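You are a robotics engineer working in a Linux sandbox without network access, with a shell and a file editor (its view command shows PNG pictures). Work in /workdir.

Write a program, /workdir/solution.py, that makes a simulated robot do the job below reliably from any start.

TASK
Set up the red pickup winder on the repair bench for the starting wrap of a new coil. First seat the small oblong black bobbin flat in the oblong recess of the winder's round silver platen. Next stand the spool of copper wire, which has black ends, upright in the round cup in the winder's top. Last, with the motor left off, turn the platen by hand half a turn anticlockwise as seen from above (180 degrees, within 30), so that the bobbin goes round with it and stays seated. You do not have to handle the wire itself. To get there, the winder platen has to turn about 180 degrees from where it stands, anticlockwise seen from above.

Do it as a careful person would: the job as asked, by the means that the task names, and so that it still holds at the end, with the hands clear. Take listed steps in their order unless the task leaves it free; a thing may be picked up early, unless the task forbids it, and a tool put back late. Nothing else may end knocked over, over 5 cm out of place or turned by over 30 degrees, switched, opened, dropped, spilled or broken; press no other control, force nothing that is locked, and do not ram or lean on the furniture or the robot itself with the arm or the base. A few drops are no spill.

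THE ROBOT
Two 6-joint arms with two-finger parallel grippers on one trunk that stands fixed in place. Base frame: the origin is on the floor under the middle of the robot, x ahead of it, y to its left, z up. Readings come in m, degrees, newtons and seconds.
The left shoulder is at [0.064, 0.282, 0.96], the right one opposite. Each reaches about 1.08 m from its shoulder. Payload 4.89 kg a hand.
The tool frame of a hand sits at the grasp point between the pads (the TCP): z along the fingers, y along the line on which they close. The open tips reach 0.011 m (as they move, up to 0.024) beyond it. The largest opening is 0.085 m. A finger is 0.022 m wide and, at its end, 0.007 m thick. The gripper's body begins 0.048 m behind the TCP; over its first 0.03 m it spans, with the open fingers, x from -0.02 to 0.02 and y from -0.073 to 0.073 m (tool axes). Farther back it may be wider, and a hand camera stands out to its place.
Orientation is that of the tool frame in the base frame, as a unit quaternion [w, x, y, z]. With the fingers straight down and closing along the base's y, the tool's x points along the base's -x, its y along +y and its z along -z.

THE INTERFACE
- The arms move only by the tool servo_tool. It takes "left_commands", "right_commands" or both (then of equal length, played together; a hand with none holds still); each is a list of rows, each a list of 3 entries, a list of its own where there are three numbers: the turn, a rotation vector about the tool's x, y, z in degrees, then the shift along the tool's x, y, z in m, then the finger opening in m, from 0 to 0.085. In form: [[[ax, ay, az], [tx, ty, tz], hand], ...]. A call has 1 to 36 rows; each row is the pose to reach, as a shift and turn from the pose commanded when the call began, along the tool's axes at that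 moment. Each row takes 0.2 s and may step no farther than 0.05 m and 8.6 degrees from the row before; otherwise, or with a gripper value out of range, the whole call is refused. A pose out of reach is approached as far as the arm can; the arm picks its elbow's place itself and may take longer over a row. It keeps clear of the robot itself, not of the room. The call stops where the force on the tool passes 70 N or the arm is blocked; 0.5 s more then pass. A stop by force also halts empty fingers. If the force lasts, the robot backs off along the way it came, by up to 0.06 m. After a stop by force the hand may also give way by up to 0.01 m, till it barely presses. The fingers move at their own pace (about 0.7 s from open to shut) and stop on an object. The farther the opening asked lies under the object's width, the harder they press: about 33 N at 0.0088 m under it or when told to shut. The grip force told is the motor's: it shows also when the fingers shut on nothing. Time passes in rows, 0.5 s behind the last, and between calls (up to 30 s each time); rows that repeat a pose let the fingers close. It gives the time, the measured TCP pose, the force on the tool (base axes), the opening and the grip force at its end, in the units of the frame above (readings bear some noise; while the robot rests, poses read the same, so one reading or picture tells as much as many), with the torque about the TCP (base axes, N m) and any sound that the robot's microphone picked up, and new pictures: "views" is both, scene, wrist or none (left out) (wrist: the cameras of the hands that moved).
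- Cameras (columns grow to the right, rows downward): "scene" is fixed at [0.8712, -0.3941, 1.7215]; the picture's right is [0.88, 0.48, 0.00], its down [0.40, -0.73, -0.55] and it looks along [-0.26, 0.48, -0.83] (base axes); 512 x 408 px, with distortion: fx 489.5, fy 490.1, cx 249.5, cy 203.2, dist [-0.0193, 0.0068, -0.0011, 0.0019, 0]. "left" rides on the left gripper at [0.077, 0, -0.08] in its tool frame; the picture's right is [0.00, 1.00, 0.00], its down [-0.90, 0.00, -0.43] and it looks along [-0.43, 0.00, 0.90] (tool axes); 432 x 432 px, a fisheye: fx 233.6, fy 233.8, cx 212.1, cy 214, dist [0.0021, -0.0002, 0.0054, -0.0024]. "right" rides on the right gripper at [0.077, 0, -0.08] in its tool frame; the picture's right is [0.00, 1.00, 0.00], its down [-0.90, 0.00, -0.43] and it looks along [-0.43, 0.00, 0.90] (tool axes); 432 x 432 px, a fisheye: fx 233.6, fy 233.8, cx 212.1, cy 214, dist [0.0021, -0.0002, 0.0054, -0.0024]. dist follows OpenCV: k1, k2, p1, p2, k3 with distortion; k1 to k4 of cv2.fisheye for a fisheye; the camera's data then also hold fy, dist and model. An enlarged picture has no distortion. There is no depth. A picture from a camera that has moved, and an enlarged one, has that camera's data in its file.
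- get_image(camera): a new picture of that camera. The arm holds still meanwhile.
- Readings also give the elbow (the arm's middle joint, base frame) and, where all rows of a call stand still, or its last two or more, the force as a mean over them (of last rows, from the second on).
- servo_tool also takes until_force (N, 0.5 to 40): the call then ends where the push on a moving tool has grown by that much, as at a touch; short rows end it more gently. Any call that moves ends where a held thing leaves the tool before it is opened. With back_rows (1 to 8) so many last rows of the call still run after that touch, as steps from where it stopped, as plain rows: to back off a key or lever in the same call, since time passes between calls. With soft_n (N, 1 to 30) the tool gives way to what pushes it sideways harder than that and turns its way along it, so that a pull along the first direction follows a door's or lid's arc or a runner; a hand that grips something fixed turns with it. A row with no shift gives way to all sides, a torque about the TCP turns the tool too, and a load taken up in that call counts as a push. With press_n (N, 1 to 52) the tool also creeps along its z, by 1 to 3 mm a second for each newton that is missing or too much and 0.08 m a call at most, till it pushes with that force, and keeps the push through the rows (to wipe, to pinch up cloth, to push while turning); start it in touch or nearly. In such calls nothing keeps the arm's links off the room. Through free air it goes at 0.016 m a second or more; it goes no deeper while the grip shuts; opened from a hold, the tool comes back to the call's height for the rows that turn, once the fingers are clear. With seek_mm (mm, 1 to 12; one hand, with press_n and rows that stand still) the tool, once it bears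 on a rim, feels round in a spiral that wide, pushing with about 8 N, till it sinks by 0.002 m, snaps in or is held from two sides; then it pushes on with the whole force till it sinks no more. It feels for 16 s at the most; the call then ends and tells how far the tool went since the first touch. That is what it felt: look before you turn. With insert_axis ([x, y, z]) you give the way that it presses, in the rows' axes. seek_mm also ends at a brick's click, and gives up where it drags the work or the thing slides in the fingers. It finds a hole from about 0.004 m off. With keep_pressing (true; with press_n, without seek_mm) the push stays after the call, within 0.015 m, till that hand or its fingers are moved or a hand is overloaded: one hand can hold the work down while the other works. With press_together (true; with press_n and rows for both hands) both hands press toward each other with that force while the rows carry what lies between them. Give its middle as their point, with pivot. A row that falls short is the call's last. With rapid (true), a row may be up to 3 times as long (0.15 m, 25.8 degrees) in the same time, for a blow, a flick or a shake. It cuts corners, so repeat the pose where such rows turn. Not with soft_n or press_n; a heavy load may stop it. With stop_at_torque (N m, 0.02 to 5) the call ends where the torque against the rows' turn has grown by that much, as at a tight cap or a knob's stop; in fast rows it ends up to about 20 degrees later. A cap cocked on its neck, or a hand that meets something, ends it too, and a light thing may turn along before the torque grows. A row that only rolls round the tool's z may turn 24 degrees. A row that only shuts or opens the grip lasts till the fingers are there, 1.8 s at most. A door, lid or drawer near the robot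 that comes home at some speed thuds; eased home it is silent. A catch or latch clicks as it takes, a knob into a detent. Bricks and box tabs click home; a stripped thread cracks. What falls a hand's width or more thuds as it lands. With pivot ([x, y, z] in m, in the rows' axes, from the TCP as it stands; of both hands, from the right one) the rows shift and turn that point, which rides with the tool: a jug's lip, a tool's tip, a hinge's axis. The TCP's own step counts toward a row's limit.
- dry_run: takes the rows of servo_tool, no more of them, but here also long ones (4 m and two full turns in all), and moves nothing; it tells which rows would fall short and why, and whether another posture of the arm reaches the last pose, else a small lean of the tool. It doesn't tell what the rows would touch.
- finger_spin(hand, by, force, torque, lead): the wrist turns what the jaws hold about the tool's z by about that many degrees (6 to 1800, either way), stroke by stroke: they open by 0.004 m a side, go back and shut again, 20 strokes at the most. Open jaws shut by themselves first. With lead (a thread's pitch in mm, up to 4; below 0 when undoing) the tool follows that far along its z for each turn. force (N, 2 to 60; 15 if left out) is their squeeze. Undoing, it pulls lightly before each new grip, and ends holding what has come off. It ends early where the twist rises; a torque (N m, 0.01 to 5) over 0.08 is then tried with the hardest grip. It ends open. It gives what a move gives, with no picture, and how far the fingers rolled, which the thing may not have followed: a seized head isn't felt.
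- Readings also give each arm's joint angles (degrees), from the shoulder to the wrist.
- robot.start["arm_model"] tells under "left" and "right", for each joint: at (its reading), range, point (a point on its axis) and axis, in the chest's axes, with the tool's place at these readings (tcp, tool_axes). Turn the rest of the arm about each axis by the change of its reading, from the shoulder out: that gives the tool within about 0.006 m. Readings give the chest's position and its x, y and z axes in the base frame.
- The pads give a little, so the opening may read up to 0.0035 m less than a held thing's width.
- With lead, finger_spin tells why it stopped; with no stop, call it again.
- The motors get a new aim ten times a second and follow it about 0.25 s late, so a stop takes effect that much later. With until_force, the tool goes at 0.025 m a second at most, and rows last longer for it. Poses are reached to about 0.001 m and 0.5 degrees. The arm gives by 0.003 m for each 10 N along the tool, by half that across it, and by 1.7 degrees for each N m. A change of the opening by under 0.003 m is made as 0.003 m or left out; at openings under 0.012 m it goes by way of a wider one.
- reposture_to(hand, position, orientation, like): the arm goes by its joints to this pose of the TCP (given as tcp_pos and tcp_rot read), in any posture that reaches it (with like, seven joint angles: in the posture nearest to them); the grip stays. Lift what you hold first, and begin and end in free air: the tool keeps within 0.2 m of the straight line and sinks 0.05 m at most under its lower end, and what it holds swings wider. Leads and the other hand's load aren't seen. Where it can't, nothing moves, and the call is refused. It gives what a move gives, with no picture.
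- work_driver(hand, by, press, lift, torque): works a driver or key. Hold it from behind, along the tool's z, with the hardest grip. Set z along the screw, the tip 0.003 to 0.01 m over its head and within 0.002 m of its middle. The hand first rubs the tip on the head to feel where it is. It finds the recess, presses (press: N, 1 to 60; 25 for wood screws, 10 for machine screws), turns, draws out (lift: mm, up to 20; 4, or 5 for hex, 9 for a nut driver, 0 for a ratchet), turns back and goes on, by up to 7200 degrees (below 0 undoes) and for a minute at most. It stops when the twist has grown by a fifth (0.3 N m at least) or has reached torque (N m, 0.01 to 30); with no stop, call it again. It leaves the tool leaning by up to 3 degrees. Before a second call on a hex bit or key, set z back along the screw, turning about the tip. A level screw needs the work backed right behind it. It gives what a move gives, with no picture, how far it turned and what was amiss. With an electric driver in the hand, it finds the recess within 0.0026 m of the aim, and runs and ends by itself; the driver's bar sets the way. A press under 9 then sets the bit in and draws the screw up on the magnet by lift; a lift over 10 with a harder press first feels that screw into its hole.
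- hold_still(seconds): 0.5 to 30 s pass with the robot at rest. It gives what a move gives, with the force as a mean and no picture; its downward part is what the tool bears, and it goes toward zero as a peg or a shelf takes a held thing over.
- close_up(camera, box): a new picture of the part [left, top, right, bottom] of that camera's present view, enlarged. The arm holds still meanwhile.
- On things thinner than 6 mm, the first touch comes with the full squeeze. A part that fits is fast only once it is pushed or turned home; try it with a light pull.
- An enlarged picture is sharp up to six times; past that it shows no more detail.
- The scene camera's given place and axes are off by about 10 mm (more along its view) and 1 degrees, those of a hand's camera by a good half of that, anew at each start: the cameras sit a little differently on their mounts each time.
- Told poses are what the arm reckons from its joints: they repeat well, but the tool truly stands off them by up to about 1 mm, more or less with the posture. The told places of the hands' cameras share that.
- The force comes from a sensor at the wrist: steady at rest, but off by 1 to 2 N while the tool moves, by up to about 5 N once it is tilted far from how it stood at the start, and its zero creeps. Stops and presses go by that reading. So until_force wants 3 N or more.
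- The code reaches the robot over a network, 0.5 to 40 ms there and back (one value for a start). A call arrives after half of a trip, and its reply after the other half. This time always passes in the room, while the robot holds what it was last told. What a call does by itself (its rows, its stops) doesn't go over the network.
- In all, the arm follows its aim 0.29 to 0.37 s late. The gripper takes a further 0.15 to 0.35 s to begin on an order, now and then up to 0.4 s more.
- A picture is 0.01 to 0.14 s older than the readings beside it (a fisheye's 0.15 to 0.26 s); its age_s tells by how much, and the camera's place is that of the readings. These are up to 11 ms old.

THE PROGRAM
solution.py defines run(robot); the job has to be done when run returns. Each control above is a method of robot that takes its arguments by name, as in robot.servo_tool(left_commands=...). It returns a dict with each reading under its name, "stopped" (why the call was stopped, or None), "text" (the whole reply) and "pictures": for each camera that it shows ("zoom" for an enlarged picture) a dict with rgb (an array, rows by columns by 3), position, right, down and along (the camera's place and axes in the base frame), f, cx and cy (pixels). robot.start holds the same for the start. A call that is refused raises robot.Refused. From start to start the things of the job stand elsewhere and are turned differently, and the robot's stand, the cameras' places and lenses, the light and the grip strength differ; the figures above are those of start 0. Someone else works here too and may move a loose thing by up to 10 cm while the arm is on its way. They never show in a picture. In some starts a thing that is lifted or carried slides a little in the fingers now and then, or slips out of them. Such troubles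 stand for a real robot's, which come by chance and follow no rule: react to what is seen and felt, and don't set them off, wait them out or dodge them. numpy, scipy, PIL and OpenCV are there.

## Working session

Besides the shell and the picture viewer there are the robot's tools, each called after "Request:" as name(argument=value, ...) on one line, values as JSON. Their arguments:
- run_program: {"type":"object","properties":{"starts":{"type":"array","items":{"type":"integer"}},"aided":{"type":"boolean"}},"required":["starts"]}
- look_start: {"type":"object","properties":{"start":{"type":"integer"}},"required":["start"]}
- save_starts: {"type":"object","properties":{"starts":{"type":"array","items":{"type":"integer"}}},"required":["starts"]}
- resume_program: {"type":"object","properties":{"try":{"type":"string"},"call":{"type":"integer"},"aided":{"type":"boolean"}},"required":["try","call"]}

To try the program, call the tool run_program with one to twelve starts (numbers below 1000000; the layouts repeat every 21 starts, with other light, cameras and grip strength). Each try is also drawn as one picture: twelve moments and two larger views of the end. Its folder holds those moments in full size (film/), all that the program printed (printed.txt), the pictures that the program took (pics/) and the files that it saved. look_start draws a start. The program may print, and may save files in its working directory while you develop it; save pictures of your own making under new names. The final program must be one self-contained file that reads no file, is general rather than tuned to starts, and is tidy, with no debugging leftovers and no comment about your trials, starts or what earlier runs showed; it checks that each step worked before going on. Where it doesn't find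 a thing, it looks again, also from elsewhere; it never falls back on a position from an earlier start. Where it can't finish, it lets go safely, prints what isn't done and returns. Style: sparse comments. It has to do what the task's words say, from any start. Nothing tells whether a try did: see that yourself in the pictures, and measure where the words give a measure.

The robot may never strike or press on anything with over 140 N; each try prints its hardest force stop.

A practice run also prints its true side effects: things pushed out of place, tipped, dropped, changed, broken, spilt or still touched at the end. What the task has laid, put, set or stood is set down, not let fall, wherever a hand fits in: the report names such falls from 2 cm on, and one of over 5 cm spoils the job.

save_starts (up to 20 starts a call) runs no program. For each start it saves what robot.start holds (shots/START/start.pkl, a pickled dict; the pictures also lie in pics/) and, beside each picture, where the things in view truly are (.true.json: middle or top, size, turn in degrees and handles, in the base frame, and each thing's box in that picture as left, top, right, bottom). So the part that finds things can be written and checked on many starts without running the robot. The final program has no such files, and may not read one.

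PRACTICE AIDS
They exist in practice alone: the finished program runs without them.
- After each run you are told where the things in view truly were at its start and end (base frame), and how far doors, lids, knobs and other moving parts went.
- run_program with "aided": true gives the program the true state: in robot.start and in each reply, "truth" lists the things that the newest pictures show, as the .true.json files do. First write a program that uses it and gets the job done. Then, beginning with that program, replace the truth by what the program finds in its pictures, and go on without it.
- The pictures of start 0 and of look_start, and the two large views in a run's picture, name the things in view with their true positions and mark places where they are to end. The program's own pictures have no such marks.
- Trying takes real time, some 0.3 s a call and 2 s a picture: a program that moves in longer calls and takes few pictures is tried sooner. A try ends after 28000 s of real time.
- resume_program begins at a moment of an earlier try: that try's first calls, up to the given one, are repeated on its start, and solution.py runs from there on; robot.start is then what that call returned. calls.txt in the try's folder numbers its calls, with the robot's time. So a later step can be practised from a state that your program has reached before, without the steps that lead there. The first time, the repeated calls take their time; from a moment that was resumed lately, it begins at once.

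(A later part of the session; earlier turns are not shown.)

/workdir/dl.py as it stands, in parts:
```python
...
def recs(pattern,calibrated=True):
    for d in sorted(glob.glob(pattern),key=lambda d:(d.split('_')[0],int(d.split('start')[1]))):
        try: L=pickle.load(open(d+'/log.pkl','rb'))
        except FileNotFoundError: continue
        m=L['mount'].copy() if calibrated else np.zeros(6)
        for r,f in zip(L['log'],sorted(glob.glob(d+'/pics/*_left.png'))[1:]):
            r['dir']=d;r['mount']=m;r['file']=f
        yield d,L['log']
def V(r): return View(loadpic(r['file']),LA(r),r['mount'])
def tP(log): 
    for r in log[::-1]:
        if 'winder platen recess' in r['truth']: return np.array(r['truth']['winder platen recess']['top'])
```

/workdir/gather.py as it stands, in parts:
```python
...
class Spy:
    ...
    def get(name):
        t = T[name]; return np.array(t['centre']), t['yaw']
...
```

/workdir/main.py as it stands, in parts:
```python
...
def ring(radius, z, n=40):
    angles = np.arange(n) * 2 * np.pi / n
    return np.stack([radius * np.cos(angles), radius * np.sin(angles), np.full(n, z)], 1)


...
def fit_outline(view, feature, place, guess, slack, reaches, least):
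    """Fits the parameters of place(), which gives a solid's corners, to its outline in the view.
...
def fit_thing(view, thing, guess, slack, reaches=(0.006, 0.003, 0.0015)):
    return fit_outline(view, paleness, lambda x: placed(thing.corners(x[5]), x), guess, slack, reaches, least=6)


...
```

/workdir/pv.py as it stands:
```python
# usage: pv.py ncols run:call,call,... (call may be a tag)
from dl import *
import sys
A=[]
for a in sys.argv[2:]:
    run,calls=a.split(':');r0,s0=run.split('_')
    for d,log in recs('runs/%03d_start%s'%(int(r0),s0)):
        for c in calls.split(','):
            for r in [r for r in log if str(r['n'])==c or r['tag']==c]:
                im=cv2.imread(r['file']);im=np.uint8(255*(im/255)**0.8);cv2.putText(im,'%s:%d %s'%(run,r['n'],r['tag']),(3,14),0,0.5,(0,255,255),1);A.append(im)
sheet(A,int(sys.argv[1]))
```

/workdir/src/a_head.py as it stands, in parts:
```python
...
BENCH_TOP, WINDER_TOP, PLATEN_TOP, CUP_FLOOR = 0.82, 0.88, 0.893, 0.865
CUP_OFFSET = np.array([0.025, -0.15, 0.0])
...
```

Request:
run_program(starts=[4,7,12,14,15,16,17,18], aided=true)

```text
start 4: the program ran to its end; ended at 291 s after 116 calls; force stops 0; side effects: none; picture: runs/013_start4/film.png
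truly, at the start (base frame, m): pickup bobbin middle [0.349, 0.094, 0.829], turned 115.0 degrees; winder platen recess top [0.9, 0.075, 0.893], turned -90.0 degrees; copper wire spool middle [0.712, -0.046, 0.847], turned -4.0 degrees; winder spool cup top [0.925, -0.075, 0.865], turned -90.0 degrees; winder platen middle [0.9, 0.075, 0.89], turned to -0.0 degrees (shut 0.0, open 360.0); cable tester test button middle [0.658, 0.282, 0.868], slid to -0.0 (shut 0.0, open 0.002); green patch cable middle [0.562, 0.289, 0.823]; yellow patch cable second jack middle [0.54, 0.16, 0.827], turned -1.0 degrees; green patch cable second jack middle [0.54, 0.41, 0.827], turned -179.0 degrees; rechargeable aa cell middle [0.671, 0.207, 0.848], turned -90.0 degrees; yellow patch cable first jack middle [0.585, 0.16, 0.827], turned -1.0 degrees; green patch cable first jack middle [0.585, 0.41, 0.827], turned 0.0 degrees; cable tester middle [0.68, 0.32, 0.842], turned -90.0 degrees; rechargeable aa cell middle [0.671, 0.171, 0.848], turned -90.0 degrees; component tester test button middle [0.622, 0.46, 0.851], slid to -0.0 (shut 0.0, open 0.002); component tester clamp lever middle [0.705, 0.435, 0.88], turned to 0.0 degrees (shut 0.0, open 70.0)
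truly, at the end (base frame, m): pickup bobbin middle [0.9, 0.074, 0.902], turned 89.0 degrees; winder platen recess top [0.9, 0.075, 0.893], turned 88.0 degrees; copper wire spool middle [0.925, -0.076, 0.892], turned -108.0 degrees; winder platen middle [0.9, 0.075, 0.89], turned to 178.1 degrees (shut 0.0, open 360.0); cable tester test button middle [0.658, 0.282, 0.868], slid to -0.0 (shut 0.0, open 0.002); rechargeable aa cell middle [0.671, 0.207, 0.848], turned -90.0 degrees; yellow patch cable second jack middle [0.54, 0.16, 0.827], turned -1.0 degrees; rechargeable aa cell middle [0.671, 0.171, 0.848], turned -90.0 degrees; yellow patch cable first jack middle [0.585, 0.16, 0.827], turned -1.0 degrees; alkaline aa cell middle [0.671, 0.135, 0.848], turned -90.0 degrees; green patch cable middle [0.562, 0.289, 0.823]; six v six valve middle [0.719, 0.149, 0.865], turned -90.0 degrees; el eighty-four valve middle [0.719, 0.178, 0.86], turned -90.0 degrees; nine volt battery middle [0.671, 0.099, 0.846], turned -90.0 degrees; twelve ax seven valve middle [0.719, 0.207, 0.85], turned -90.0 degrees; nine volt battery middle [0.671, 0.063, 0.846], turned -90.0 degrees
truly, parts that move: winder platen turns from 0 (shut) to 360 (open) degrees: -0 at the start, -0.1 to 178.2 on the way, 178.1 at the end; cable tester test button slides from 0 (shut) to 2 (open) mm: -0 at the start, -0 to -0 on the way, -0 at the end; component tester test button slides from 0 (shut) to 2 (open) mm: -0 at the start, -0 to -0 on the way, -0 at the end; component tester clamp lever turns from 0 (shut) to 70 (open) degrees: 0 at the start, 0 to 0 on the way, 0 at the end; pickup winder reset button slides from 0 (shut) to 2 (open) mm: -0 at the start, -0 to -0 on the way, -0 at the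 end; pickup winder speed knob turns from 0 (shut) to 270 (open) degrees: 0 at the start, 0 to 0 on the way, 0 at the end; pickup winder run switch turns from -7 (shut) to 7 (open) degrees: -7 at the start, -7 to -7 on the way, -7 at the end; valve tester test button slides from 0 (shut) to 2 (open) mm: -0 at the start, -0 to -0 on the way, -0 at the end

start 7: the program ran to its end; ended at 210 s after 89 calls; force stops 0; side effects: none; picture: runs/013_start7/film.png
truly, at the start (base frame, m): pickup bobbin middle [0.384, 0.186, 0.829], turned -91.0 degrees; winder platen recess top [0.9, 0.075, 0.893], turned -90.0 degrees; copper wire spool middle [0.41, 0.006, 0.847], turned -153.0 degrees; winder spool cup top [0.925, -0.075, 0.865], turned -90.0 degrees; winder platen middle [0.9, 0.075, 0.89], turned to -0.0 degrees (shut 0.0, open 360.0); yellow patch cable middle [0.562, 0.038, 0.823]; cable tester test button middle [0.658, 0.282, 0.868], slid to -0.0 (shut 0.0, open 0.002); pickup winder run switch middle [0.815, -0.095, 0.885], turned to -7.0 degrees (shut -7.0, open 7.0); green patch cable middle [0.562, 0.289, 0.823]; nine volt battery middle [0.671, 0.063, 0.846], turned -90.0 degrees; green patch cable second jack middle [0.54, 0.41, 0.827], turned -179.0 degrees; green patch cable first jack middle [0.585, 0.41, 0.827], turned 0.0 degrees; pickup winder speed knob middle [0.82, -0.025, 0.888], turned to 0.0 degrees (shut 0.0, open 270.0); yellow patch cable second jack middle [0.54, 0.16, 0.827], turned -1.0 degrees; nine volt battery middle [0.671, 0.099, 0.846], turned -90.0 degrees; component tester test button middle [0.622, 0.46, 0.851], slid to -0.0 (shut 0.0, open 0.002)
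truly, at the end (base frame, m): pickup bobbin middle [0.825, 0.022, 0.889], turned 67.0 degrees; winder platen recess top [0.9, 0.075, 0.893], turned -90.0 degrees; copper wire spool middle [0.41, 0.006, 0.847], turned -153.0 degrees; winder spool cup top [0.925, -0.075, 0.865], turned -90.0 degrees; winder platen middle [0.9, 0.075, 0.89], turned to -0.0 degrees (shut 0.0, open 360.0); yellow patch cable middle [0.562, 0.038, 0.823]; yellow patch cable second jack middle [0.54, 0.16, 0.827], turned -1.0 degrees; yellow patch cable first jack middle [0.585, 0.16, 0.827], turned -1.0 degrees; nine volt battery middle [0.671, 0.063, 0.846], turned -90.0 degrees; repair bench right drawer middle [0.444, 0.138, 0.696], slid to 0.0 (shut 0.0, open 0.352); nine volt battery middle [0.671, 0.099, 0.846], turned -90.0 degrees; alkaline aa cell middle [0.671, 0.135, 0.848], turned -90.0 degrees; rechargeable aa cell middle [0.671, 0.171, 0.848], turned -90.0 degrees; wah inductor middle [0.719, 0.062, 0.835], turned -90.0 degrees; two hundred twenty microfarad capacitor middle [0.719, 0.091, 0.837], turned -90.0 degrees; green patch cable middle [0.562, 0.289, 0.823]
truly, parts that move: winder platen turns from 0 (shut) to 360 (open) degrees: -0 at the start, -0 to -0 on the way, -0 at the end; cable tester test button slides from 0 (shut) to 2 (open) mm: -0 at the start, -0 to -0 on the way, -0 at the end; pickup winder run switch turns from -7 (shut) to 7 (open) degrees: -7 at the start, -7 to -7 on the way, -7 at the end; pickup winder speed knob turns from 0 (shut) to 270 (open) degrees: 0 at the start, 0 to 0 on the way, 0 at the end; component tester test button slides from 0 (shut) to 2 (open) mm: -0 at the start, -0 to -0 on the way, -0 at the end; component tester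 clamp lever turns from 0 (shut) to 70 (open) degrees: 0 at the start, 0 to 0 on the way, 0 at the end; pickup winder reset button slides from 0 (shut) to 2 (open) mm: -0 at the start, -0 to -0 on the way, -0 at the end; valve tester test button slides from 0 (shut) to 2 (open) mm: -0 at the start, -0 to -0 on the way, -0 at the end

start 12: the program ran to its end; ended at 243 s after 107 calls; force stops 0; side effects: none; picture: runs/013_start12/film.png
truly, at the start (base frame, m): pickup bobbin middle [0.466, -0.134, 0.829], turned 136.0 degrees; winder platen recess top [0.9, 0.075, 0.893], turned -90.0 degrees; copper wire spool middle [0.469, -0.016, 0.847], turned -8.0 degrees; winder spool cup top [0.925, -0.075, 0.865], turned -90.0 degrees; winder platen middle [0.9, 0.075, 0.89], turned to -0.0 degrees (shut 0.0, open 360.0); cable tester test button middle [0.658, 0.282, 0.868], slid to -0.0 (shut 0.0, open 0.002); yellow patch cable second jack middle [0.54, 0.16, 0.827], turned -1.0 degrees; rechargeable aa cell middle [0.671, 0.207, 0.848], turned -90.0 degrees; yellow patch cable first jack middle [0.585, 0.16, 0.827], turned -1.0 degrees; green patch cable middle [0.562, 0.289, 0.823]; rechargeable aa cell middle [0.671, 0.171, 0.848], turned -90.0 degrees; alkaline aa cell middle [0.671, 0.135, 0.848], turned -90.0 degrees; yellow patch cable middle [0.562, 0.038, 0.823]; six v six valve middle [0.719, 0.149, 0.865], turned -90.0 degrees; el eighty-four valve middle [0.719, 0.178, 0.86], turned -90.0 degrees; pickup winder run switch middle [0.815, -0.095, 0.885], turned to -7.0 degrees (shut -7.0, open 7.0)
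truly, at the end (base frame, m): pickup bobbin middle [0.9, 0.074, 0.902], turned 83.0 degrees; winder platen recess top [0.9, 0.075, 0.893], turned 83.0 degrees; copper wire spool middle [0.926, -0.076, 0.892], turned 7.0 degrees; winder spool cup top [0.925, -0.075, 0.865], turned -90.0 degrees; winder platen middle [0.9, 0.075, 0.89], turned to 172.7 degrees (shut 0.0, open 360.0); cable tester test button middle [0.658, 0.282, 0.868], slid to -0.0 (shut 0.0, open 0.002); rechargeable aa cell middle [0.671, 0.207, 0.848], turned -90.0 degrees; yellow patch cable second jack middle [0.54, 0.16, 0.827], turned -1.0 degrees; rechargeable aa cell middle [0.671, 0.171, 0.848], turned -90.0 degrees; yellow patch cable first jack middle [0.585, 0.16, 0.827], turned -1.0 degrees; alkaline aa cell middle [0.671, 0.135, 0.848], turned -90.0 degrees; green patch cable middle [0.562, 0.289, 0.823]; six v six valve middle [0.719, 0.149, 0.865], turned -90.0 degrees; el eighty-four valve middle [0.719, 0.178, 0.86], turned -90.0 degrees; nine volt battery middle [0.671, 0.099, 0.846], turned -90.0 degrees; twelve ax seven valve middle [0.719, 0.207, 0.85], turned -90.0 degrees
truly, parts that move: winder platen turns from 0 (shut) to 360 (open) degrees: -0 at the start, -0 to 172.9 on the way, 172.7 at the end; cable tester test button slides from 0 (shut) to 2 (open) mm: -0 at the start, -0 to -0 on the way, -0 at the end; pickup winder run switch turns from -7 (shut) to 7 (open) degrees: -7 at the start, -7 to -7 on the way, -7 at the end; pickup winder reset button slides from 0 (shut) to 2 (open) mm: -0 at the start, -0 to -0 on the way, -0 at the end; pickup winder speed knob turns from 0 (shut) to 270 (open) degrees: 0 at the start, 0 to 0 on the way, 0 at the end; valve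 tester test button slides from 0 (shut) to 2 (open) mm: -0 at the start, -0 to -0 on the way, -0 at the end

start 14: the program ran to its end; ended at 434 s after 184 calls; force stops 0; side effects: none; picture: runs/013_start14/film.png
truly, at the start (base frame, m): pickup bobbin middle [0.365, 0.025, 0.829], turned -159.0 degrees; winder platen recess top [0.9, 0.075, 0.893], turned -90.0 degrees; copper wire spool middle [0.525, -0.097, 0.847], turned -145.0 degrees; winder spool cup top [0.925, -0.075, 0.865], turned -90.0 degrees; winder platen middle [0.9, 0.075, 0.89], turned to -0.0 degrees (shut 0.0, open 360.0); cable tester test button middle [0.658, 0.282, 0.868], slid to -0.0 (shut 0.0, open 0.002); yellow patch cable second jack middle [0.54, 0.16, 0.827], turned -1.0 degrees; yellow patch cable first jack middle [0.585, 0.16, 0.827], turned -1.0 degrees; green patch cable middle [0.562, 0.289, 0.823]; rechargeable aa cell middle [0.671, 0.207, 0.848], turned -90.0 degrees; rechargeable aa cell middle [0.671, 0.171, 0.848], turned -90.0 degrees; alkaline aa cell middle [0.671, 0.135, 0.848], turned -90.0 degrees; nine volt battery middle [0.671, 0.099, 0.846], turned -90.0 degrees; el eighty-four valve middle [0.719, 0.178, 0.86], turned -90.0 degrees; six v six valve middle [0.719, 0.149, 0.865], turned -90.0 degrees; cable tester middle [0.68, 0.32, 0.842], turned -90.0 degrees
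truly, at the end (base frame, m): pickup bobbin middle [0.697, -0.075, 0.829], turned -113.0 degrees; winder platen recess top [0.9, 0.075, 0.893], turned -90.0 degrees; copper wire spool middle [0.525, -0.097, 0.847], turned -145.0 degrees; winder spool cup top [0.925, -0.075, 0.865], turned -90.0 degrees; winder platen middle [0.9, 0.075, 0.89], turned to -0.0 degrees (shut 0.0, open 360.0); pickup winder run switch middle [0.815, -0.095, 0.885], turned to -7.0 degrees (shut -7.0, open 7.0); pickup winder speed knob middle [0.82, -0.025, 0.888], turned to 0.0 degrees (shut 0.0, open 270.0); pickup winder reset button middle [0.805, 0.045, 0.883], slid to -0.0 (shut 0.0, open 0.002); nine volt battery middle [0.671, 0.063, 0.846], turned -90.0 degrees; wah inductor middle [0.719, 0.062, 0.835], turned -90.0 degrees; two hundred twenty microfarad capacitor middle [0.719, 0.091, 0.837], turned -90.0 degrees; nine volt battery middle [0.671, 0.099, 0.846], turned -90.0 degrees; yellow patch cable middle [0.562, 0.038, 0.823]; pickup winder middle [0.875, 0.015, 0.867], turned -90.0 degrees; four hundred seventy microfarad capacitor middle [0.719, 0.12, 0.837], turned -90.0 degrees; alkaline aa cell middle [0.671, 0.135, 0.848], turned -90.0 degrees
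truly, parts that move: winder platen turns from 0 (shut) to 360 (open) degrees: -0 at the start, -0 to -0 on the way, -0 at the end; cable tester test button slides from 0 (shut) to 2 (open) mm: -0 at the start, -0 to -0 on the way, -0 at the end; pickup winder reset button slides from 0 (shut) to 2 (open) mm: -0 at the start, -0 to -0 on the way, -0 at the end; pickup winder speed knob turns from 0 (shut) to 270 (open) degrees: 0 at the start, 0 to 0 on the way, 0 at the end; pickup winder run switch turns from -7 (shut) to 7 (open) degrees: -7 at the start, -7 to -7 on the way, -7 at the end; valve tester test button slides from 0 (shut) to 2 (open) mm: -0 at the start, -0 to -0 on the way, -0 at the end

start 15: the program ran to its end; ended at 201 s after 90 calls; force stops 0; side effects: none; picture: runs/013_start15/film.png
truly, at the start (base frame, m): pickup bobbin middle [0.375, -0.091, 0.829], turned 35.0 degrees; winder platen recess top [0.9, 0.125, 0.893], turned -90.0 degrees; copper wire spool middle [0.489, 0.019, 0.847], turned -157.0 degrees; winder spool cup top [0.925, -0.025, 0.865], turned -90.0 degrees; winder platen middle [0.9, 0.125, 0.89], turned to -0.0 degrees (shut 0.0, open 360.0); cable tester test button middle [0.658, 0.332, 0.868], slid to -0.0 (shut 0.0, open 0.002); rechargeable aa cell middle [0.671, 0.257, 0.848], turned -90.0 degrees; green patch cable middle [0.562, 0.339, 0.823]; rechargeable aa cell middle [0.671, 0.221, 0.848], turned -90.0 degrees; cable tester middle [0.68, 0.37, 0.842], turned -90.0 degrees; yellow patch cable second jack middle [0.54, 0.21, 0.827], turned -1.0 degrees; yellow patch cable first jack middle [0.585, 0.21, 0.827], turned -1.0 degrees; alkaline aa cell middle [0.671, 0.185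, 0.848], turned -90.0 degrees; el eighty-four valve middle [0.719, 0.228, 0.86], turned -90.0 degrees; six v six valve middle [0.719, 0.199, 0.865], turned -90.0 degrees; twelve ax seven valve middle [0.719, 0.257, 0.85], turned -90.0 degrees
truly, at the end (base frame, m): pickup bobbin middle [0.9, 0.125, 0.902], turned -92.0 degrees; winder platen recess top [0.9, 0.125, 0.893], turned 88.0 degrees; copper wire spool middle [0.926, -0.025, 0.892], turned -157.0 degrees; winder platen middle [0.9, 0.125, 0.89], turned to 177.9 degrees (shut 0.0, open 360.0); yellow patch cable second jack middle [0.54, 0.21, 0.827], turned -1.0 degrees; yellow patch cable first jack middle [0.585, 0.21, 0.827], turned -1.0 degrees; alkaline aa cell middle [0.671, 0.185, 0.848], turned -90.0 degrees; rechargeable aa cell middle [0.671, 0.221, 0.848], turned -90.0 degrees; rechargeable aa cell middle [0.671, 0.257, 0.848], turned -90.0 degrees; nine volt battery middle [0.671, 0.149, 0.846], turned -90.0 degrees; cable tester test button middle [0.658, 0.332, 0.868], slid to -0.0 (shut 0.0, open 0.002); six v six valve middle [0.719, 0.199, 0.865], turned -90.0 degrees; nine volt battery middle [0.671, 0.113, 0.846], turned -90.0 degrees; el eighty-four valve middle [0.719, 0.228, 0.86], turned -90.0 degrees; yellow patch cable middle [0.562, 0.088, 0.823]; green patch cable middle [0.562, 0.339, 0.823]
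truly, parts that move: winder platen turns from 0 (shut) to 360 (open) degrees: -0 at the start, -0.1 to 178.1 on the way, 177.9 at the end; cable tester test button slides from 0 (shut) to 2 (open) mm: -0 at the start, -0 to -0 on the way, -0 at the end; pickup winder reset button slides from 0 (shut) to 2 (open) mm: -0 at the start, -0 to -0 on the way, -0 at the end; pickup winder speed knob turns from 0 (shut) to 270 (open) degrees: 0 at the start, 0 to 0 on the way, 0 at the end; pickup winder run switch turns from -7 (shut) to 7 (open) degrees: -7 at the start, -7 to -7 on the way, -7 at the end; valve tester test button slides from 0 (shut) to 2 (open) mm: -0 at the start, -0 to -0 on the way, -0 at the end

start 16: the program ran to its end; ended at 268 s after 114 calls; force stops 0; side effects: none; picture: runs/013_start16/film.png
truly, at the start (base frame, m): pickup bobbin middle [0.435, 0.257, 0.829], turned 166.0 degrees; winder platen recess top [0.85, 0.025, 0.893], turned -90.0 degrees; copper wire spool middle [0.339, -0.123, 0.847], turned -75.0 degrees; winder spool cup top [0.875, -0.125, 0.865], turned -90.0 degrees; winder platen middle [0.85, 0.025, 0.89], turned to -0.0 degrees (shut 0.0, open 360.0); pickup winder run switch middle [0.765, -0.145, 0.885], turned to -7.0 degrees (shut -7.0, open 7.0); yellow patch cable middle [0.512, -0.012, 0.823]; nine volt battery middle [0.621, 0.013, 0.846], turned -90.0 degrees; pickup winder speed knob middle [0.77, -0.075, 0.888], turned to 0.0 degrees (shut 0.0, open 270.0); pickup winder reset button middle [0.755, -0.005, 0.883], slid to -0.0 (shut 0.0, open 0.002); nine volt battery middle [0.621, 0.049, 0.846], turned -90.0 degrees; wah inductor middle [0.669, 0.012, 0.835], turned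 -90.0 degrees; cable tester test button middle [0.608, 0.232, 0.868], slid to -0.0 (shut 0.0, open 0.002); yellow patch cable second jack middle [0.49, 0.11, 0.827], turned -1.0 degrees; two hundred twenty microfarad capacitor middle [0.669, 0.041, 0.837], turned -90.0 degrees; alkaline aa cell middle [0.621, 0.085, 0.848], turned -90.0 degrees
truly, at the end (base frame, m): pickup bobbin middle [0.85, 0.024, 0.902], turned 87.0 degrees; winder platen recess top [0.85, 0.025, 0.893], turned 86.0 degrees; copper wire spool middle [0.876, -0.125, 0.892], turned -45.0 degrees; winder spool cup top [0.875, -0.125, 0.865], turned -90.0 degrees; winder platen middle [0.85, 0.025, 0.89], turned to 176.0 degrees (shut 0.0, open 360.0); cable tester test button middle [0.608, 0.232, 0.868], slid to -0.0 (shut 0.0, open 0.002); rechargeable aa cell middle [0.621, 0.157, 0.848], turned -90.0 degrees; rechargeable aa cell middle [0.621, 0.121, 0.848], turned -90.0 degrees; cable tester middle [0.63, 0.27, 0.842], turned -90.0 degrees; el eighty-four valve middle [0.669, 0.128, 0.86], turned -90.0 degrees; green patch cable middle [0.512, 0.239, 0.823]; twelve ax seven valve middle [0.669, 0.157, 0.85], turned -90.0 degrees; alkaline aa cell middle [0.621, 0.085, 0.848], turned -90.0 degrees; six v six valve middle [0.669, 0.099, 0.865], turned -90.0 degrees; yellow patch cable first jack middle [0.535, 0.11, 0.827], turned -1.0 degrees; yellow patch cable second jack middle [0.49, 0.11, 0.827], turned -1.0 degrees
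truly, parts that move: winder platen turns from 0 (shut) to 360 (open) degrees: -0 at the start, -0.1 to 176.2 on the way, 176 at the end; pickup winder run switch turns from -7 (shut) to 7 (open) degrees: -7 at the start, -7 to -7 on the way, -7 at the end; pickup winder speed knob turns from 0 (shut) to 270 (open) degrees: 0 at the start, 0 to 0 on the way, 0 at the end; pickup winder reset button slides from 0 (shut) to 2 (open) mm: -0 at the start, -0 to -0 on the way, -0 at the end; cable tester test button slides from 0 (shut) to 2 (open) mm: -0 at the start, -0 to -0 on the way, -0 at the end; valve tester test button slides from 0 (shut) to 2 (open) mm: -0 at the start, -0 to -0 on the way, -0 at the end; valve tester needle turns from 0 (shut) to 84 (open) degrees: 0 at the start, 0 to 0 on the way, 0 at the end; component tester test button slides from 0 (shut) to 2 (open) mm: -0 at the start, -0 to -0 on the way, -0 at the end

start 17: the program ran to its end; ended at 513 s after 261 calls; force stops 0; side effects: none; picture: runs/013_start17/film.png
truly, at the start (base frame, m): pickup bobbin middle [0.384, 0.253, 0.829], turned -138.0 degrees; winder platen recess top [0.9, 0.075, 0.893], turned -90.0 degrees; copper wire spool middle [0.578, -0.152, 0.847], turned -142.0 degrees; winder spool cup top [0.925, -0.075, 0.865], turned -90.0 degrees; winder platen middle [0.9, 0.075, 0.89], turned to -0.0 degrees (shut 0.0, open 360.0); cable tester test button middle [0.658, 0.282, 0.868], slid to -0.0 (shut 0.0, open 0.002); rechargeable aa cell middle [0.671, 0.207, 0.848], turned -90.0 degrees; rechargeable aa cell middle [0.671, 0.171, 0.848], turned -90.0 degrees; alkaline aa cell middle [0.671, 0.135, 0.848], turned -90.0 degrees; six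 v six valve middle [0.719, 0.149, 0.865], turned -90.0 degrees; el eighty-four valve middle [0.719, 0.178, 0.86], turned -90.0 degrees; yellow patch cable first jack middle [0.585, 0.16, 0.827], turned -1.0 degrees; yellow patch cable second jack middle [0.54, 0.16, 0.827], turned -1.0 degrees; twelve ax seven valve middle [0.719, 0.207, 0.85], turned -90.0 degrees; green patch cable middle [0.562, 0.289, 0.823]; nine volt battery middle [0.671, 0.099, 0.846], turned -90.0 degrees
truly, at the end (base frame, m): pickup bobbin middle [0.899, 0.075, 0.902], turned -90.0 degrees; winder platen recess top [0.9, 0.075, 0.893], turned -90.0 degrees; copper wire spool middle [0.701, -0.076, 0.847], turned -124.0 degrees; winder spool cup top [0.925, -0.075, 0.865], turned -90.0 degrees; winder platen middle [0.9, 0.075, 0.89], turned to -0.0 degrees (shut 0.0, open 360.0); pickup winder run switch middle [0.815, -0.095, 0.885], turned to -7.0 degrees (shut -7.0, open 7.0); pickup winder speed knob middle [0.82, -0.025, 0.888], turned to 0.0 degrees (shut 0.0, open 270.0); pickup winder reset button middle [0.805, 0.045, 0.883], slid to -0.0 (shut 0.0, open 0.002); nine volt battery middle [0.671, 0.063, 0.846], turned -90.0 degrees; wah inductor middle [0.719, 0.062, 0.835], turned -90.0 degrees; two hundred twenty microfarad capacitor middle [0.719, 0.091, 0.837], turned -90.0 degrees; nine volt battery middle [0.671, 0.099, 0.846], turned -90.0 degrees; pickup winder middle [0.875, 0.015, 0.867], turned -90.0 degrees; yellow patch cable middle [0.562, 0.038, 0.823]; four hundred seventy microfarad capacitor middle [0.719, 0.12, 0.837], turned -90.0 degrees; alkaline aa cell middle [0.671, 0.135, 0.848], turned -90.0 degrees
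truly, parts that move: winder platen turns from 0 (shut) to 360 (open) degrees: -0 at the start, -0 to -0 on the way, -0 at the end; cable tester test button slides from 0 (shut) to 2 (open) mm: -0 at the start, -0 to -0 on the way, -0 at the end; pickup winder reset button slides from 0 (shut) to 2 (open) mm: -0 at the start, -0 to -0 on the way, -0 at the end; pickup winder speed knob turns from 0 (shut) to 270 (open) degrees: 0 at the start, 0 to 0 on the way, 0 at the end; pickup winder run switch turns from -7 (shut) to 7 (open) degrees: -7 at the start, -7 to -7 on the way, -7 at the end; valve tester test button slides from 0 (shut) to 2 (open) mm: -0 at the start, -0 to -0 on the way, -0 at the end; component tester test button slides from 0 (shut) to 2 (open) mm: -0 at the start, -0 to -0 on the way, -0 at the end

start 18: the program ran to its end; ended at 208 s after 90 calls; force stops 0; side effects: none; picture: runs/013_start18/film.png
truly, at the start (base frame, m): pickup bobbin middle [0.478, -0.006, 0.829], turned -146.0 degrees; winder platen recess top [0.9, 0.125, 0.893], turned -90.0 degrees; copper wire spool middle [0.339, 0.091, 0.847], turned -119.0 degrees; winder spool cup top [0.925, -0.025, 0.865], turned -90.0 degrees; winder platen middle [0.9, 0.125, 0.89], turned to -0.0 degrees (shut 0.0, open 360.0); cable tester test button middle [0.658, 0.332, 0.868], slid to -0.0 (shut 0.0, open 0.002); cable tester middle [0.68, 0.37, 0.842], turned -90.0 degrees; rechargeable aa cell middle [0.671, 0.257, 0.848], turned -90.0 degrees; component tester clamp lever middle [0.705, 0.485, 0.88], turned to 0.0 degrees (shut 0.0, open 70.0); green patch cable middle [0.562, 0.339, 0.823]; rechargeable aa cell middle [0.671, 0.221, 0.848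], turned -90.0 degrees; twelve ax seven valve middle [0.719, 0.257, 0.85], turned -90.0 degrees; el eighty-four valve middle [0.719, 0.228, 0.86], turned -90.0 degrees; green patch cable first jack middle [0.585, 0.46, 0.827], turned -1.0 degrees; component tester test button middle [0.622, 0.51, 0.851], slid to -0.0 (shut 0.0, open 0.002); six v six valve middle [0.719, 0.199, 0.865], turned -90.0 degrees
truly, at the end (base frame, m): pickup bobbin middle [0.9, 0.124, 0.902], turned 90.0 degrees; winder platen recess top [0.9, 0.125, 0.893], turned 89.0 degrees; copper wire spool middle [0.926, -0.027, 0.892], turned -59.0 degrees; winder spool cup top [0.925, -0.025, 0.865], turned -90.0 degrees; winder platen middle [0.9, 0.125, 0.89], turned to 179.1 degrees (shut 0.0, open 360.0); yellow patch cable second jack middle [0.54, 0.21, 0.827], turned -1.0 degrees; yellow patch cable first jack middle [0.585, 0.21, 0.827], turned -1.0 degrees; alkaline aa cell middle [0.671, 0.185, 0.848], turned -90.0 degrees; rechargeable aa cell middle [0.671, 0.221, 0.848], turned -90.0 degrees; rechargeable aa cell middle [0.671, 0.257, 0.848], turned -90.0 degrees; cable tester test button middle [0.658, 0.332, 0.868], slid to -0.0 (shut 0.0, open 0.002); nine volt battery middle [0.671, 0.149, 0.846], turned -90.0 degrees; six v six valve middle [0.719, 0.199, 0.865], turned -90.0 degrees; nine volt battery middle [0.671, 0.113, 0.846], turned -90.0 degrees; el eighty-four valve middle [0.719, 0.228, 0.86], turned -90.0 degrees; yellow patch cable middle [0.562, 0.088, 0.823]
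truly, parts that move: winder platen turns from 0 (shut) to 360 (open) degrees: -0 at the start, -0 to 179.3 on the way, 179.1 at the end; cable tester test button slides from 0 (shut) to 2 (open) mm: -0 at the start, -0 to -0 on the way, -0 at the end; component tester clamp lever turns from 0 (shut) to 70 (open) degrees: 0 at the start, 0 to 0 on the way, 0 at the end; component tester test button slides from 0 (shut) to 2 (open) mm: -0 at the start, -0 to -0 on the way, -0 at the end; pickup winder reset button slides from 0 (shut) to 2 (open) mm: -0 at the start, -0 to -0 on the way, -0 at the end; pickup winder speed knob turns from 0 (shut) to 270 (open) degrees: 0 at the start, 0 to 0 on the way, 0 at the end; pickup winder run switch turns from -7 (shut) to 7 (open) degrees: -7 at the start, -7 to -7 on the way, -7 at the end; valve tester test button slides from 0 (shut) to 2 (open) mm: -0 at the start, -0 to -0 on the way, -0 at the end
```

```bash
cd /workdir && cat > lg.sh <<'E'
for d in "$@"; do echo "== $d"; grep -v "force on the tool changed\|^seated?\|stroke" runs/$d/out.txt | cut -c1-170; done
E
sh lg.sh 013_start7 013_start14 013_start17 | head -130
```

```text
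== 013_start7
mount [-0.2  1.  -9.2  0.   0.8 -0.7] yaw 0.0 recess 270.4 [-1.9  0.1] [-1.8 -1.5] [-4.9 -0.5]
[21] spot spool err [-1.4 -0.2  0. ] dyaw 0.0 tilt 0 at [0.41  0.006 0.847]
[23] spot bobbin err [-1.9 -0.8  0. ] dyaw 0.4 tilt 0 at [0.384 0.186 0.829]
[33] hold 1.4 [ 14.4  -1.4 -26.6] 0.016 err [-1.1 -0.8 -0.9] dyaw 0.7 tilt 0 at [0.383 0.186 0.85 ]
[33] picked bobbin True [-90.  55.]
  [34] stop: stopped in row 14 (left hand): the held thing left the tool; the commanded pose is now the
With the bobbin: the bobbin is not in the fingers.
[38] spot bobbin err [-2.6 -1.2  0. ] dyaw 0.8 tilt 0 at [ 0.481 -0.011  0.829]
[48] hold 2.2 [ 13.3   0.8 -27.4] 0.016 err [-1.3  1.  -2.4] dyaw -0.3 tilt 0 at [ 0.479 -0.011  0.851]
[48] picked bobbin True [90. 55.]
  [50] stop: stopped in row 6 (left hand): the held thing left the tool; the commanded pose is now the 
With the bobbin: the bobbin is not in the fingers.
[54] spot bobbin none
[56] spot bobbin err [-19.2 -19.2   5. ] dyaw 25.1 tilt 180 at [0.825 0.022 0.889]
With the bobbin: the bobbin is not where it was seen.
[65] spot bobbin err [ 15.2 141.4   5. ] dyaw -65.9 tilt 180 at [0.825 0.022 0.889]
With the bobbin: the bobbin is not where it was seen.
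With the bobbin: there is no free way for the arm.
With the bobbin: there is no free way for the arm.
With the bobbin: there is no free way for the arm.
With the bobbin: there is no free way for the arm.
With the bobbin: there is no free way for the arm.
[82] spot bobbin err [-491.6  -65.8  -60. ] dyaw -32.1 tilt 180 at [0.825 0.022 0.889]
With the bobbin: the bobbin is not where it was seen.
Stopped: the bobbin could not be seated.
Not done: seating the bobbin, standing the spool in its cup, turning the platen.
platen -0.0 calls 89
== 013_start14
mount [-4.3 -3.   5.6  0.2 -0.3 -0. ] yaw 0.3 recess 270.6 [-0.2  1.7] [-1.1  0.3] [-1.5  1.3]
[21] spot spool err [0.4 1.4 0. ] dyaw 0.0 tilt 0 at [ 0.525 -0.097  0.847]
[23] spot bobbin err [-0.2  0.2  0. ] dyaw 0.2 tilt 0 at [0.365 0.025 0.829]
[33] hold 0.4 [ 13.6  -1.2 -25.6] 0.0161 err [ 1.   1.  -0.3] dyaw 0.3 tilt 1 at [0.364 0.027 0.851]
[33] picked bobbin True [-159.   55.]
  [34] stop: stopped in row 22 (left hand): the held thing left the tool; the commanded pose is now the
With the bobbin: the bobbin is not in the fingers.
[38] spot bobbin err [-0.5  0.3  0. ] dyaw 0.6 tilt 0 at [ 0.695 -0.073  0.829]
  [48] stop: stopped in row 6 (left hand): the held thing left the tool; the commanded pose is now the 
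With the bobbin: the bobbin is not in the fingers.
[52] spot bobbin err [0.3 0.8 0. ] dyaw 0.2 tilt 0 at [ 0.694 -0.072  0.829]
[62] hold 0.4 [ 13.2   0.1 -25.6] 0.0161 err [-0.7 -0.  -0.2] dyaw 0.4 tilt 0 at [ 0.695 -0.073  0.851]
[62] picked bobbin True [59. 55.]
With the bobbin: there is no free way for the arm.
[67] set aside
[69] spot bobbin err [-0.3  0.7  0. ] dyaw 0.7 tilt 0 at [ 0.7   -0.074  0.829]
[79] hold -0.7 [ 13.2   0.2 -24.5] 0.0161 err [-0.5  0.2  0.3] dyaw 0.4 tilt 1 at [ 0.7   -0.075  0.851]
[79] picked bobbin True [59. 55.]
With the bobbin: there is no free way for the arm.
[84] set aside
[86] spot bobbin err [-0.7  0.8  0. ] dyaw 0.3 tilt 0 at [ 0.7   -0.074  0.829]
[96] hold 0.5 [ 13.4   0.2 -25.9] 0.0161 err [-0.7 -0.9 -0.2] dyaw 0.6 tilt 0 at [ 0.7   -0.074  0.851]
[96] picked bobbin True [59. 55.]
With the bobbin: there is no free way for the arm.
[101] set aside
[103] spot bobbin err [0.  1.3 0. ] dyaw 0.4 tilt 0 at [ 0.699 -0.075  0.829]
[113] hold 0.3 [ 13.    0.1 -25.5] 0.0161 err [-0.  -0.3 -0.5] dyaw 0.5 tilt 0 at [ 0.699 -0.075  0.851]
[113] picked bobbin True [60. 55.]
With the bobbin: there is no free way for the arm.
[118] set aside
[120] spot bobbin err [-0.2  1.3  0. ] dyaw 0.4 tilt 0 at [ 0.7   -0.075  0.829]
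[130] hold -0.1 [ 13.   -0.  -25.2] 0.0161 err [-0.8 -0.8  0.1] dyaw 0.7 tilt 0 at [ 0.7   -0.074  0.851]
[130] picked bobbin True [60. 55.]
With the bobbin: there is no free way for the arm.
[135] set aside
[137] spot bobbin err [-0.1  1.4  0. ] dyaw -0.5 tilt 0 at [ 0.7   -0.075  0.829]
[147] hold 0.6 [ 13.3  -0.  -25.9] 0.0161 err [-0.1 -0.9 -0.2] dyaw -0.2 tilt 0 at [ 0.7   -0.075  0.851]
[147] picked bobbin True [60. 55.]
With the bobbin: there is no free way for the arm.
[152] set aside
[154] spot bobbin err [-0.5  0.9  0. ] dyaw -0.4 tilt 0 at [ 0.7   -0.074  0.829]
[164] hold -0.3 [ 13.2   0.3 -24.9] 0.0161 err [-0.2 -0.7 -0.5] dyaw -0.2 tilt 0 at [ 0.699 -0.074  0.851]
[164] picked bobbin True [60. 55.]
With the bobbin: there is no free way for the arm.
[169] set aside
[171] spot bobbin err [-0.4  1.6  0. ] dyaw -0.3 tilt 0 at [ 0.7   -0.075  0.829]
  [180] stop: stopped in row 6 (left hand): the held thing left the tool; the commanded pose is now the 
With the bobbin: the bobbin is not in the fingers.
Stopped: the bobbin could not be seated.
Not done: seating the bobbin, standing the spool in its cup, turning the platen.
platen -0.0 calls 184
== 013_start17
mount [  4.4  -2.4 -10.6  -0.5   0.2   0.3] yaw 0.1 recess 270.4 [-0.1  1.9] [-0.2  1.5] [-0.6  0.8]
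[21] spot spool none
[23] spot spool err [-0.9  0.5  0. ] dyaw 0.0 tilt 0 at [ 0.578 -0.152  0.847]
[25] spot bobbin none
[27] spot bobbin none
[29] spot bobbin none
[31] spot bobbin err [0.4 0.9 0. ] dyaw 0.4 tilt 0 at [0.384 0.253 0.829]
[41] hold -0.3 [ 11.8  -0.8 -26. ] 0.0161 err [0.9 2.  1.3] dyaw -0.4 tilt 0 at [0.383 0.253 0.851]
[41] picked bobbin True [-138.   50.]
[44] hold -0.5 [ 11.1  -0.2 -25.8] 0.0161 err [-0.6  2.7  2.1] dyaw 0.4 tilt 0 at [0.864 0.074 0.932]
[48] touched early by 2.0
[53] seated bobbin True err [0.9 1.9 0. ] dyaw 0.4 tilt 0 at [0.899 0.075 0.902]
[55] spot spool err [-0.3  0.5  0. ] dyaw 0.0 tilt 0 at [ 0.578 -0.152  0.847]
[65] hold 0.6 [  0.3   0.2 -19.6] 0.0528 err [-1.   2.   3.4] dyaw 0.0 tilt 1 at [ 0.578 -0.152  0.868]
[65] picked spool True [-60.  50.]
[67] hold 0.8 [  0.8   0.6 -19.8] 0.0528 err [-0.9  1.8  3.2] dyaw 0.0 tilt 0 at [ 0.925 -0.075  0.93 ]
[71] touched early by 3.3
[76] seated spool False err [-1.2  1.5  0. ] dyaw 0.0 tilt 0 at [ 0.926 -0.075  0.892]
[78] spot spool err [-3.3  5.7 20. ] dyaw 0.0 tilt 0 at [ 0.926 -0.075  0.892]
[88] hold 16.8 [  0.    0.3 -35.8] 0.0532 err [-1.7  2.   3.4] dyaw 0.0 tilt 0 at [ 0.926 -0.075  0.914]
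[88] picked spool False [-45.  50.]
[93] set aside
[95] spot spool err [-0.1  0.9  0. ] dyaw 0.0 tilt 0 at [ 0.702 -0.076  0.847]
[105] hold 0.6 [ -0.2   0.4 -19.6] 0.0528 err [-1.7  2.3  3.3] dyaw 0.0 tilt 0 at [ 0.703 -0.076  0.868]
[105] picked spool True [-45.  50.]
[107] hold 0.6 [  0.1   0.6 -19.6] 0.0528 err [-1.6  1.8  2.9] dyaw 0.0 tilt 0 at [ 0.926 -0.075  0.929]
[111] touched early by 3.1
[116] seated spool False err [-1.2  2.5  0. ] dyaw 0.0 tilt 0 at [ 0.926 -0.076  0.892]
[118] spot spool err [-3.2  6.2 20. ] dyaw 0.0 tilt 0 at [ 0.926 -0.076  0.892]
[128] hold 15.8 [ -0.2   0.6 -34.8] 0.0532 err [-1.5  2.7  3.9] dyaw 0.0 tilt 0 at [ 0.927 -0.076  0.914]
[128] picked spool False [-45.  50.]
[133] set aside
[135] spot spool err [-0.5  0.8  0. ] dyaw 0.0 tilt 0 at [ 0.701 -0.077  0.847]
[145] hold 0.7 [ -0.3   0.4 -19.7] 0.0528 err [-1.   2.3  3. ] dyaw 0.0 tilt 0 at [ 0.7   -0.077  0.868]
[145] picked spool True [-45.  50.]
[147] hold 0.6 [ -0.2   0.6 -19.6] 0.0528 err [-1.2  2.   3.2] dyaw 0.0 tilt 0 at [ 0.926 -0.076  0.929]
[151] touched early by 3.1
[156] seated spool False err [-1.2  2.5  0. ] dyaw 0.0 tilt 0 at [ 0.926 -0.076  0.892]
[158] spot spool err [-3.5  6.2 20. ] dyaw 0.0 tilt 0 at [ 0.926 -0.076  0.892]
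[168] hold 16.5 [  0.2   0.3 -35.5] 0.0532 err [-1.1  1.9  3.6] dyaw 0.0 tilt 0 at [ 0.926 -0.075  0.914]
[168] picked spool False [-45.  50.]
[173] set aside
[175] spot spool err [0.  0.8 0. ] dyaw 0.0 tilt 0 at [ 0.701 -0.077  0.847]
[185] hold 1.2 [  0.3   0.3 -20.2] 0.0532 err [-0.9  2.2  2.4] dyaw 0.0 tilt 0 at [ 0.702 -0.077  0.869]
[185] picked spool True [-45.  50.]
[187] hold 1.0 [  0.5   0.3 -20. ] 0.0532 err [-1.2  1.6  3.2] dyaw 0.0 tilt 0 at [ 0.925 -0.075  0.929]
[191] touched early by 2.8
[196] seated spool False err [-1.2  2.5  0. ] dyaw 0.0 tilt 0 at [ 0.926 -0.076  0.892]
[198] spot spool err [-3.1  5.9 20. ] dyaw 0.0 tilt 0 at [ 0.926 -0.076  0.892]
```

```bash
cd /workdir && python pv.py 4 13_7:54,56,59,65,82 13_17:25,27,29 && cat > t4.py <<'E'
from dl import *
cv2.setNumThreads(1)
for d,log in recs('runs/01[0-3]_*'):
    P=tP(log);new=d>'runs/012'
    rp=[r for r in log if r['tag'] in('platen','measure_seats')];
    v=V(rp[-1]);x,q=fit_outline(v,redness,lambda x:ring(0.0555,0)+x,P,[0.02]*3,(0.006,0.003,0.0015,0.0015),3)
    C=P*[1,1,0]+CUP_OFFSET+[0,0,CUP_FLOOR]
    v=V([r for r in log if r['tag'] in('cup','measure_seats')][0]);xc,qc=fit_outline(v,paleness,lambda x:ring(0.029,0)+x,C,[0.02]*3,(0.006,0.003,0.0015,0.0015),3)
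    out=[]
    for n,T in ((B,Bobbin),(S,Spool)):
        e=[]
        for r in log:
            t=r['truth'].get(n)
            if t and r['tag'] in('around '+n,'pick') and np.linalg.norm(r['pose'][:3]-t['centre'])<0.035 and t['tilt']<2:
                s,qq=fit_thing(V(r),T,np.r_[t['centre'],t['yaw'],0,0],[0.01,0.01,0.01,3,0.05,0.5]);e.append((s[2]-t['centre'][2])*1000)
        out.append(np.round(np.mean(e),1) if e else None)
    print(d[5:],'platen dz %.1f q %.2f'%((x[2]-P[2])*1000,q),'cup dz %.1f'%((xc[2]-C[2])*1000),'bobbin, spool',*out)
E
python t4.py
```

```text
010_start1 platen dz -1.4 q 0.95 cup dz 1.9 bobbin, spool -0.5 -0.9
010_start2 platen dz 0.1 q 0.93 cup dz 2.3 bobbin, spool -1.0 -0.2
011_start3 platen dz -0.9 q 0.82 cup dz 2.5 bobbin, spool -1.0 -0.2
011_start4 platen dz 1.2 q 0.87 cup dz 4.2 bobbin, spool -1.0 0.1
011_start5 platen dz -0.0 q 0.95 cup dz 2.7 bobbin, spool -0.3 0.0
011_start6 platen dz 0.3 q 0.87 cup dz 3.5 bobbin, spool None None
011_start7 platen dz 0.0 q 0.91 cup dz 2.4 bobbin, spool 0.6 0.9
011_start8 platen dz -0.6 q 0.92 cup dz 2.9 bobbin, spool -1.5 -0.7
011_start9 platen dz -2.0 q 0.88 cup dz 0.8 bobbin, spool -1.9 -1.7
011_start10 platen dz -1.5 q 0.82 cup dz 2.3 bobbin, spool -1.8 -0.8
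011_start11 platen dz -0.9 q 0.90 cup dz 0.6 bobbin, spool -1.8 -1.6
011_start12 platen dz -0.0 q 0.90 cup dz 2.6 bobbin, spool None None
011_start13 platen dz -0.4 q 0.91 cup dz 2.9 bobbin, spool -0.0 0.6
011_start14 platen dz 0.1 q 0.93 cup dz 3.9 bobbin, spool 0.0 0.4
012_start0 platen dz 1.4 q 0.92 cup dz 2.9 bobbin, spool 0.1 1.1
012_start6 platen dz -1.4 q 0.90 cup dz 1.8 bobbin, spool -2.1 -1.1
013_start4 platen dz -0.7 q 0.94 cup dz 2.0 bobbin, spool -2.6 -1.6
013_start7 platen dz -1.7 q 0.91 cup dz 1.2 bobbin, spool -1.6 None
013_start12 platen dz 0.1 q 0.91 cup dz 2.6 bobbin, spool -0.2 0.3
013_start14 platen dz 0.5 q 0.92 cup dz 4.4 bobbin, spool 0.4 None
013_start15 platen dz 0.0 q 0.91 cup dz 1.8 bobbin, spool -1.4 -0.5
013_start16 platen dz -0.4 q 0.88 cup dz 2.3 bobbin, spool -1.6 -0.4
013_start17 platen dz 2.5 q 0.89 cup dz 5.2 bobbin, spool 1.4 2.8
013_start18 platen dz 1.3 q 0.91 cup dz 3.8 bobbin, spool -0.0 0.9
```

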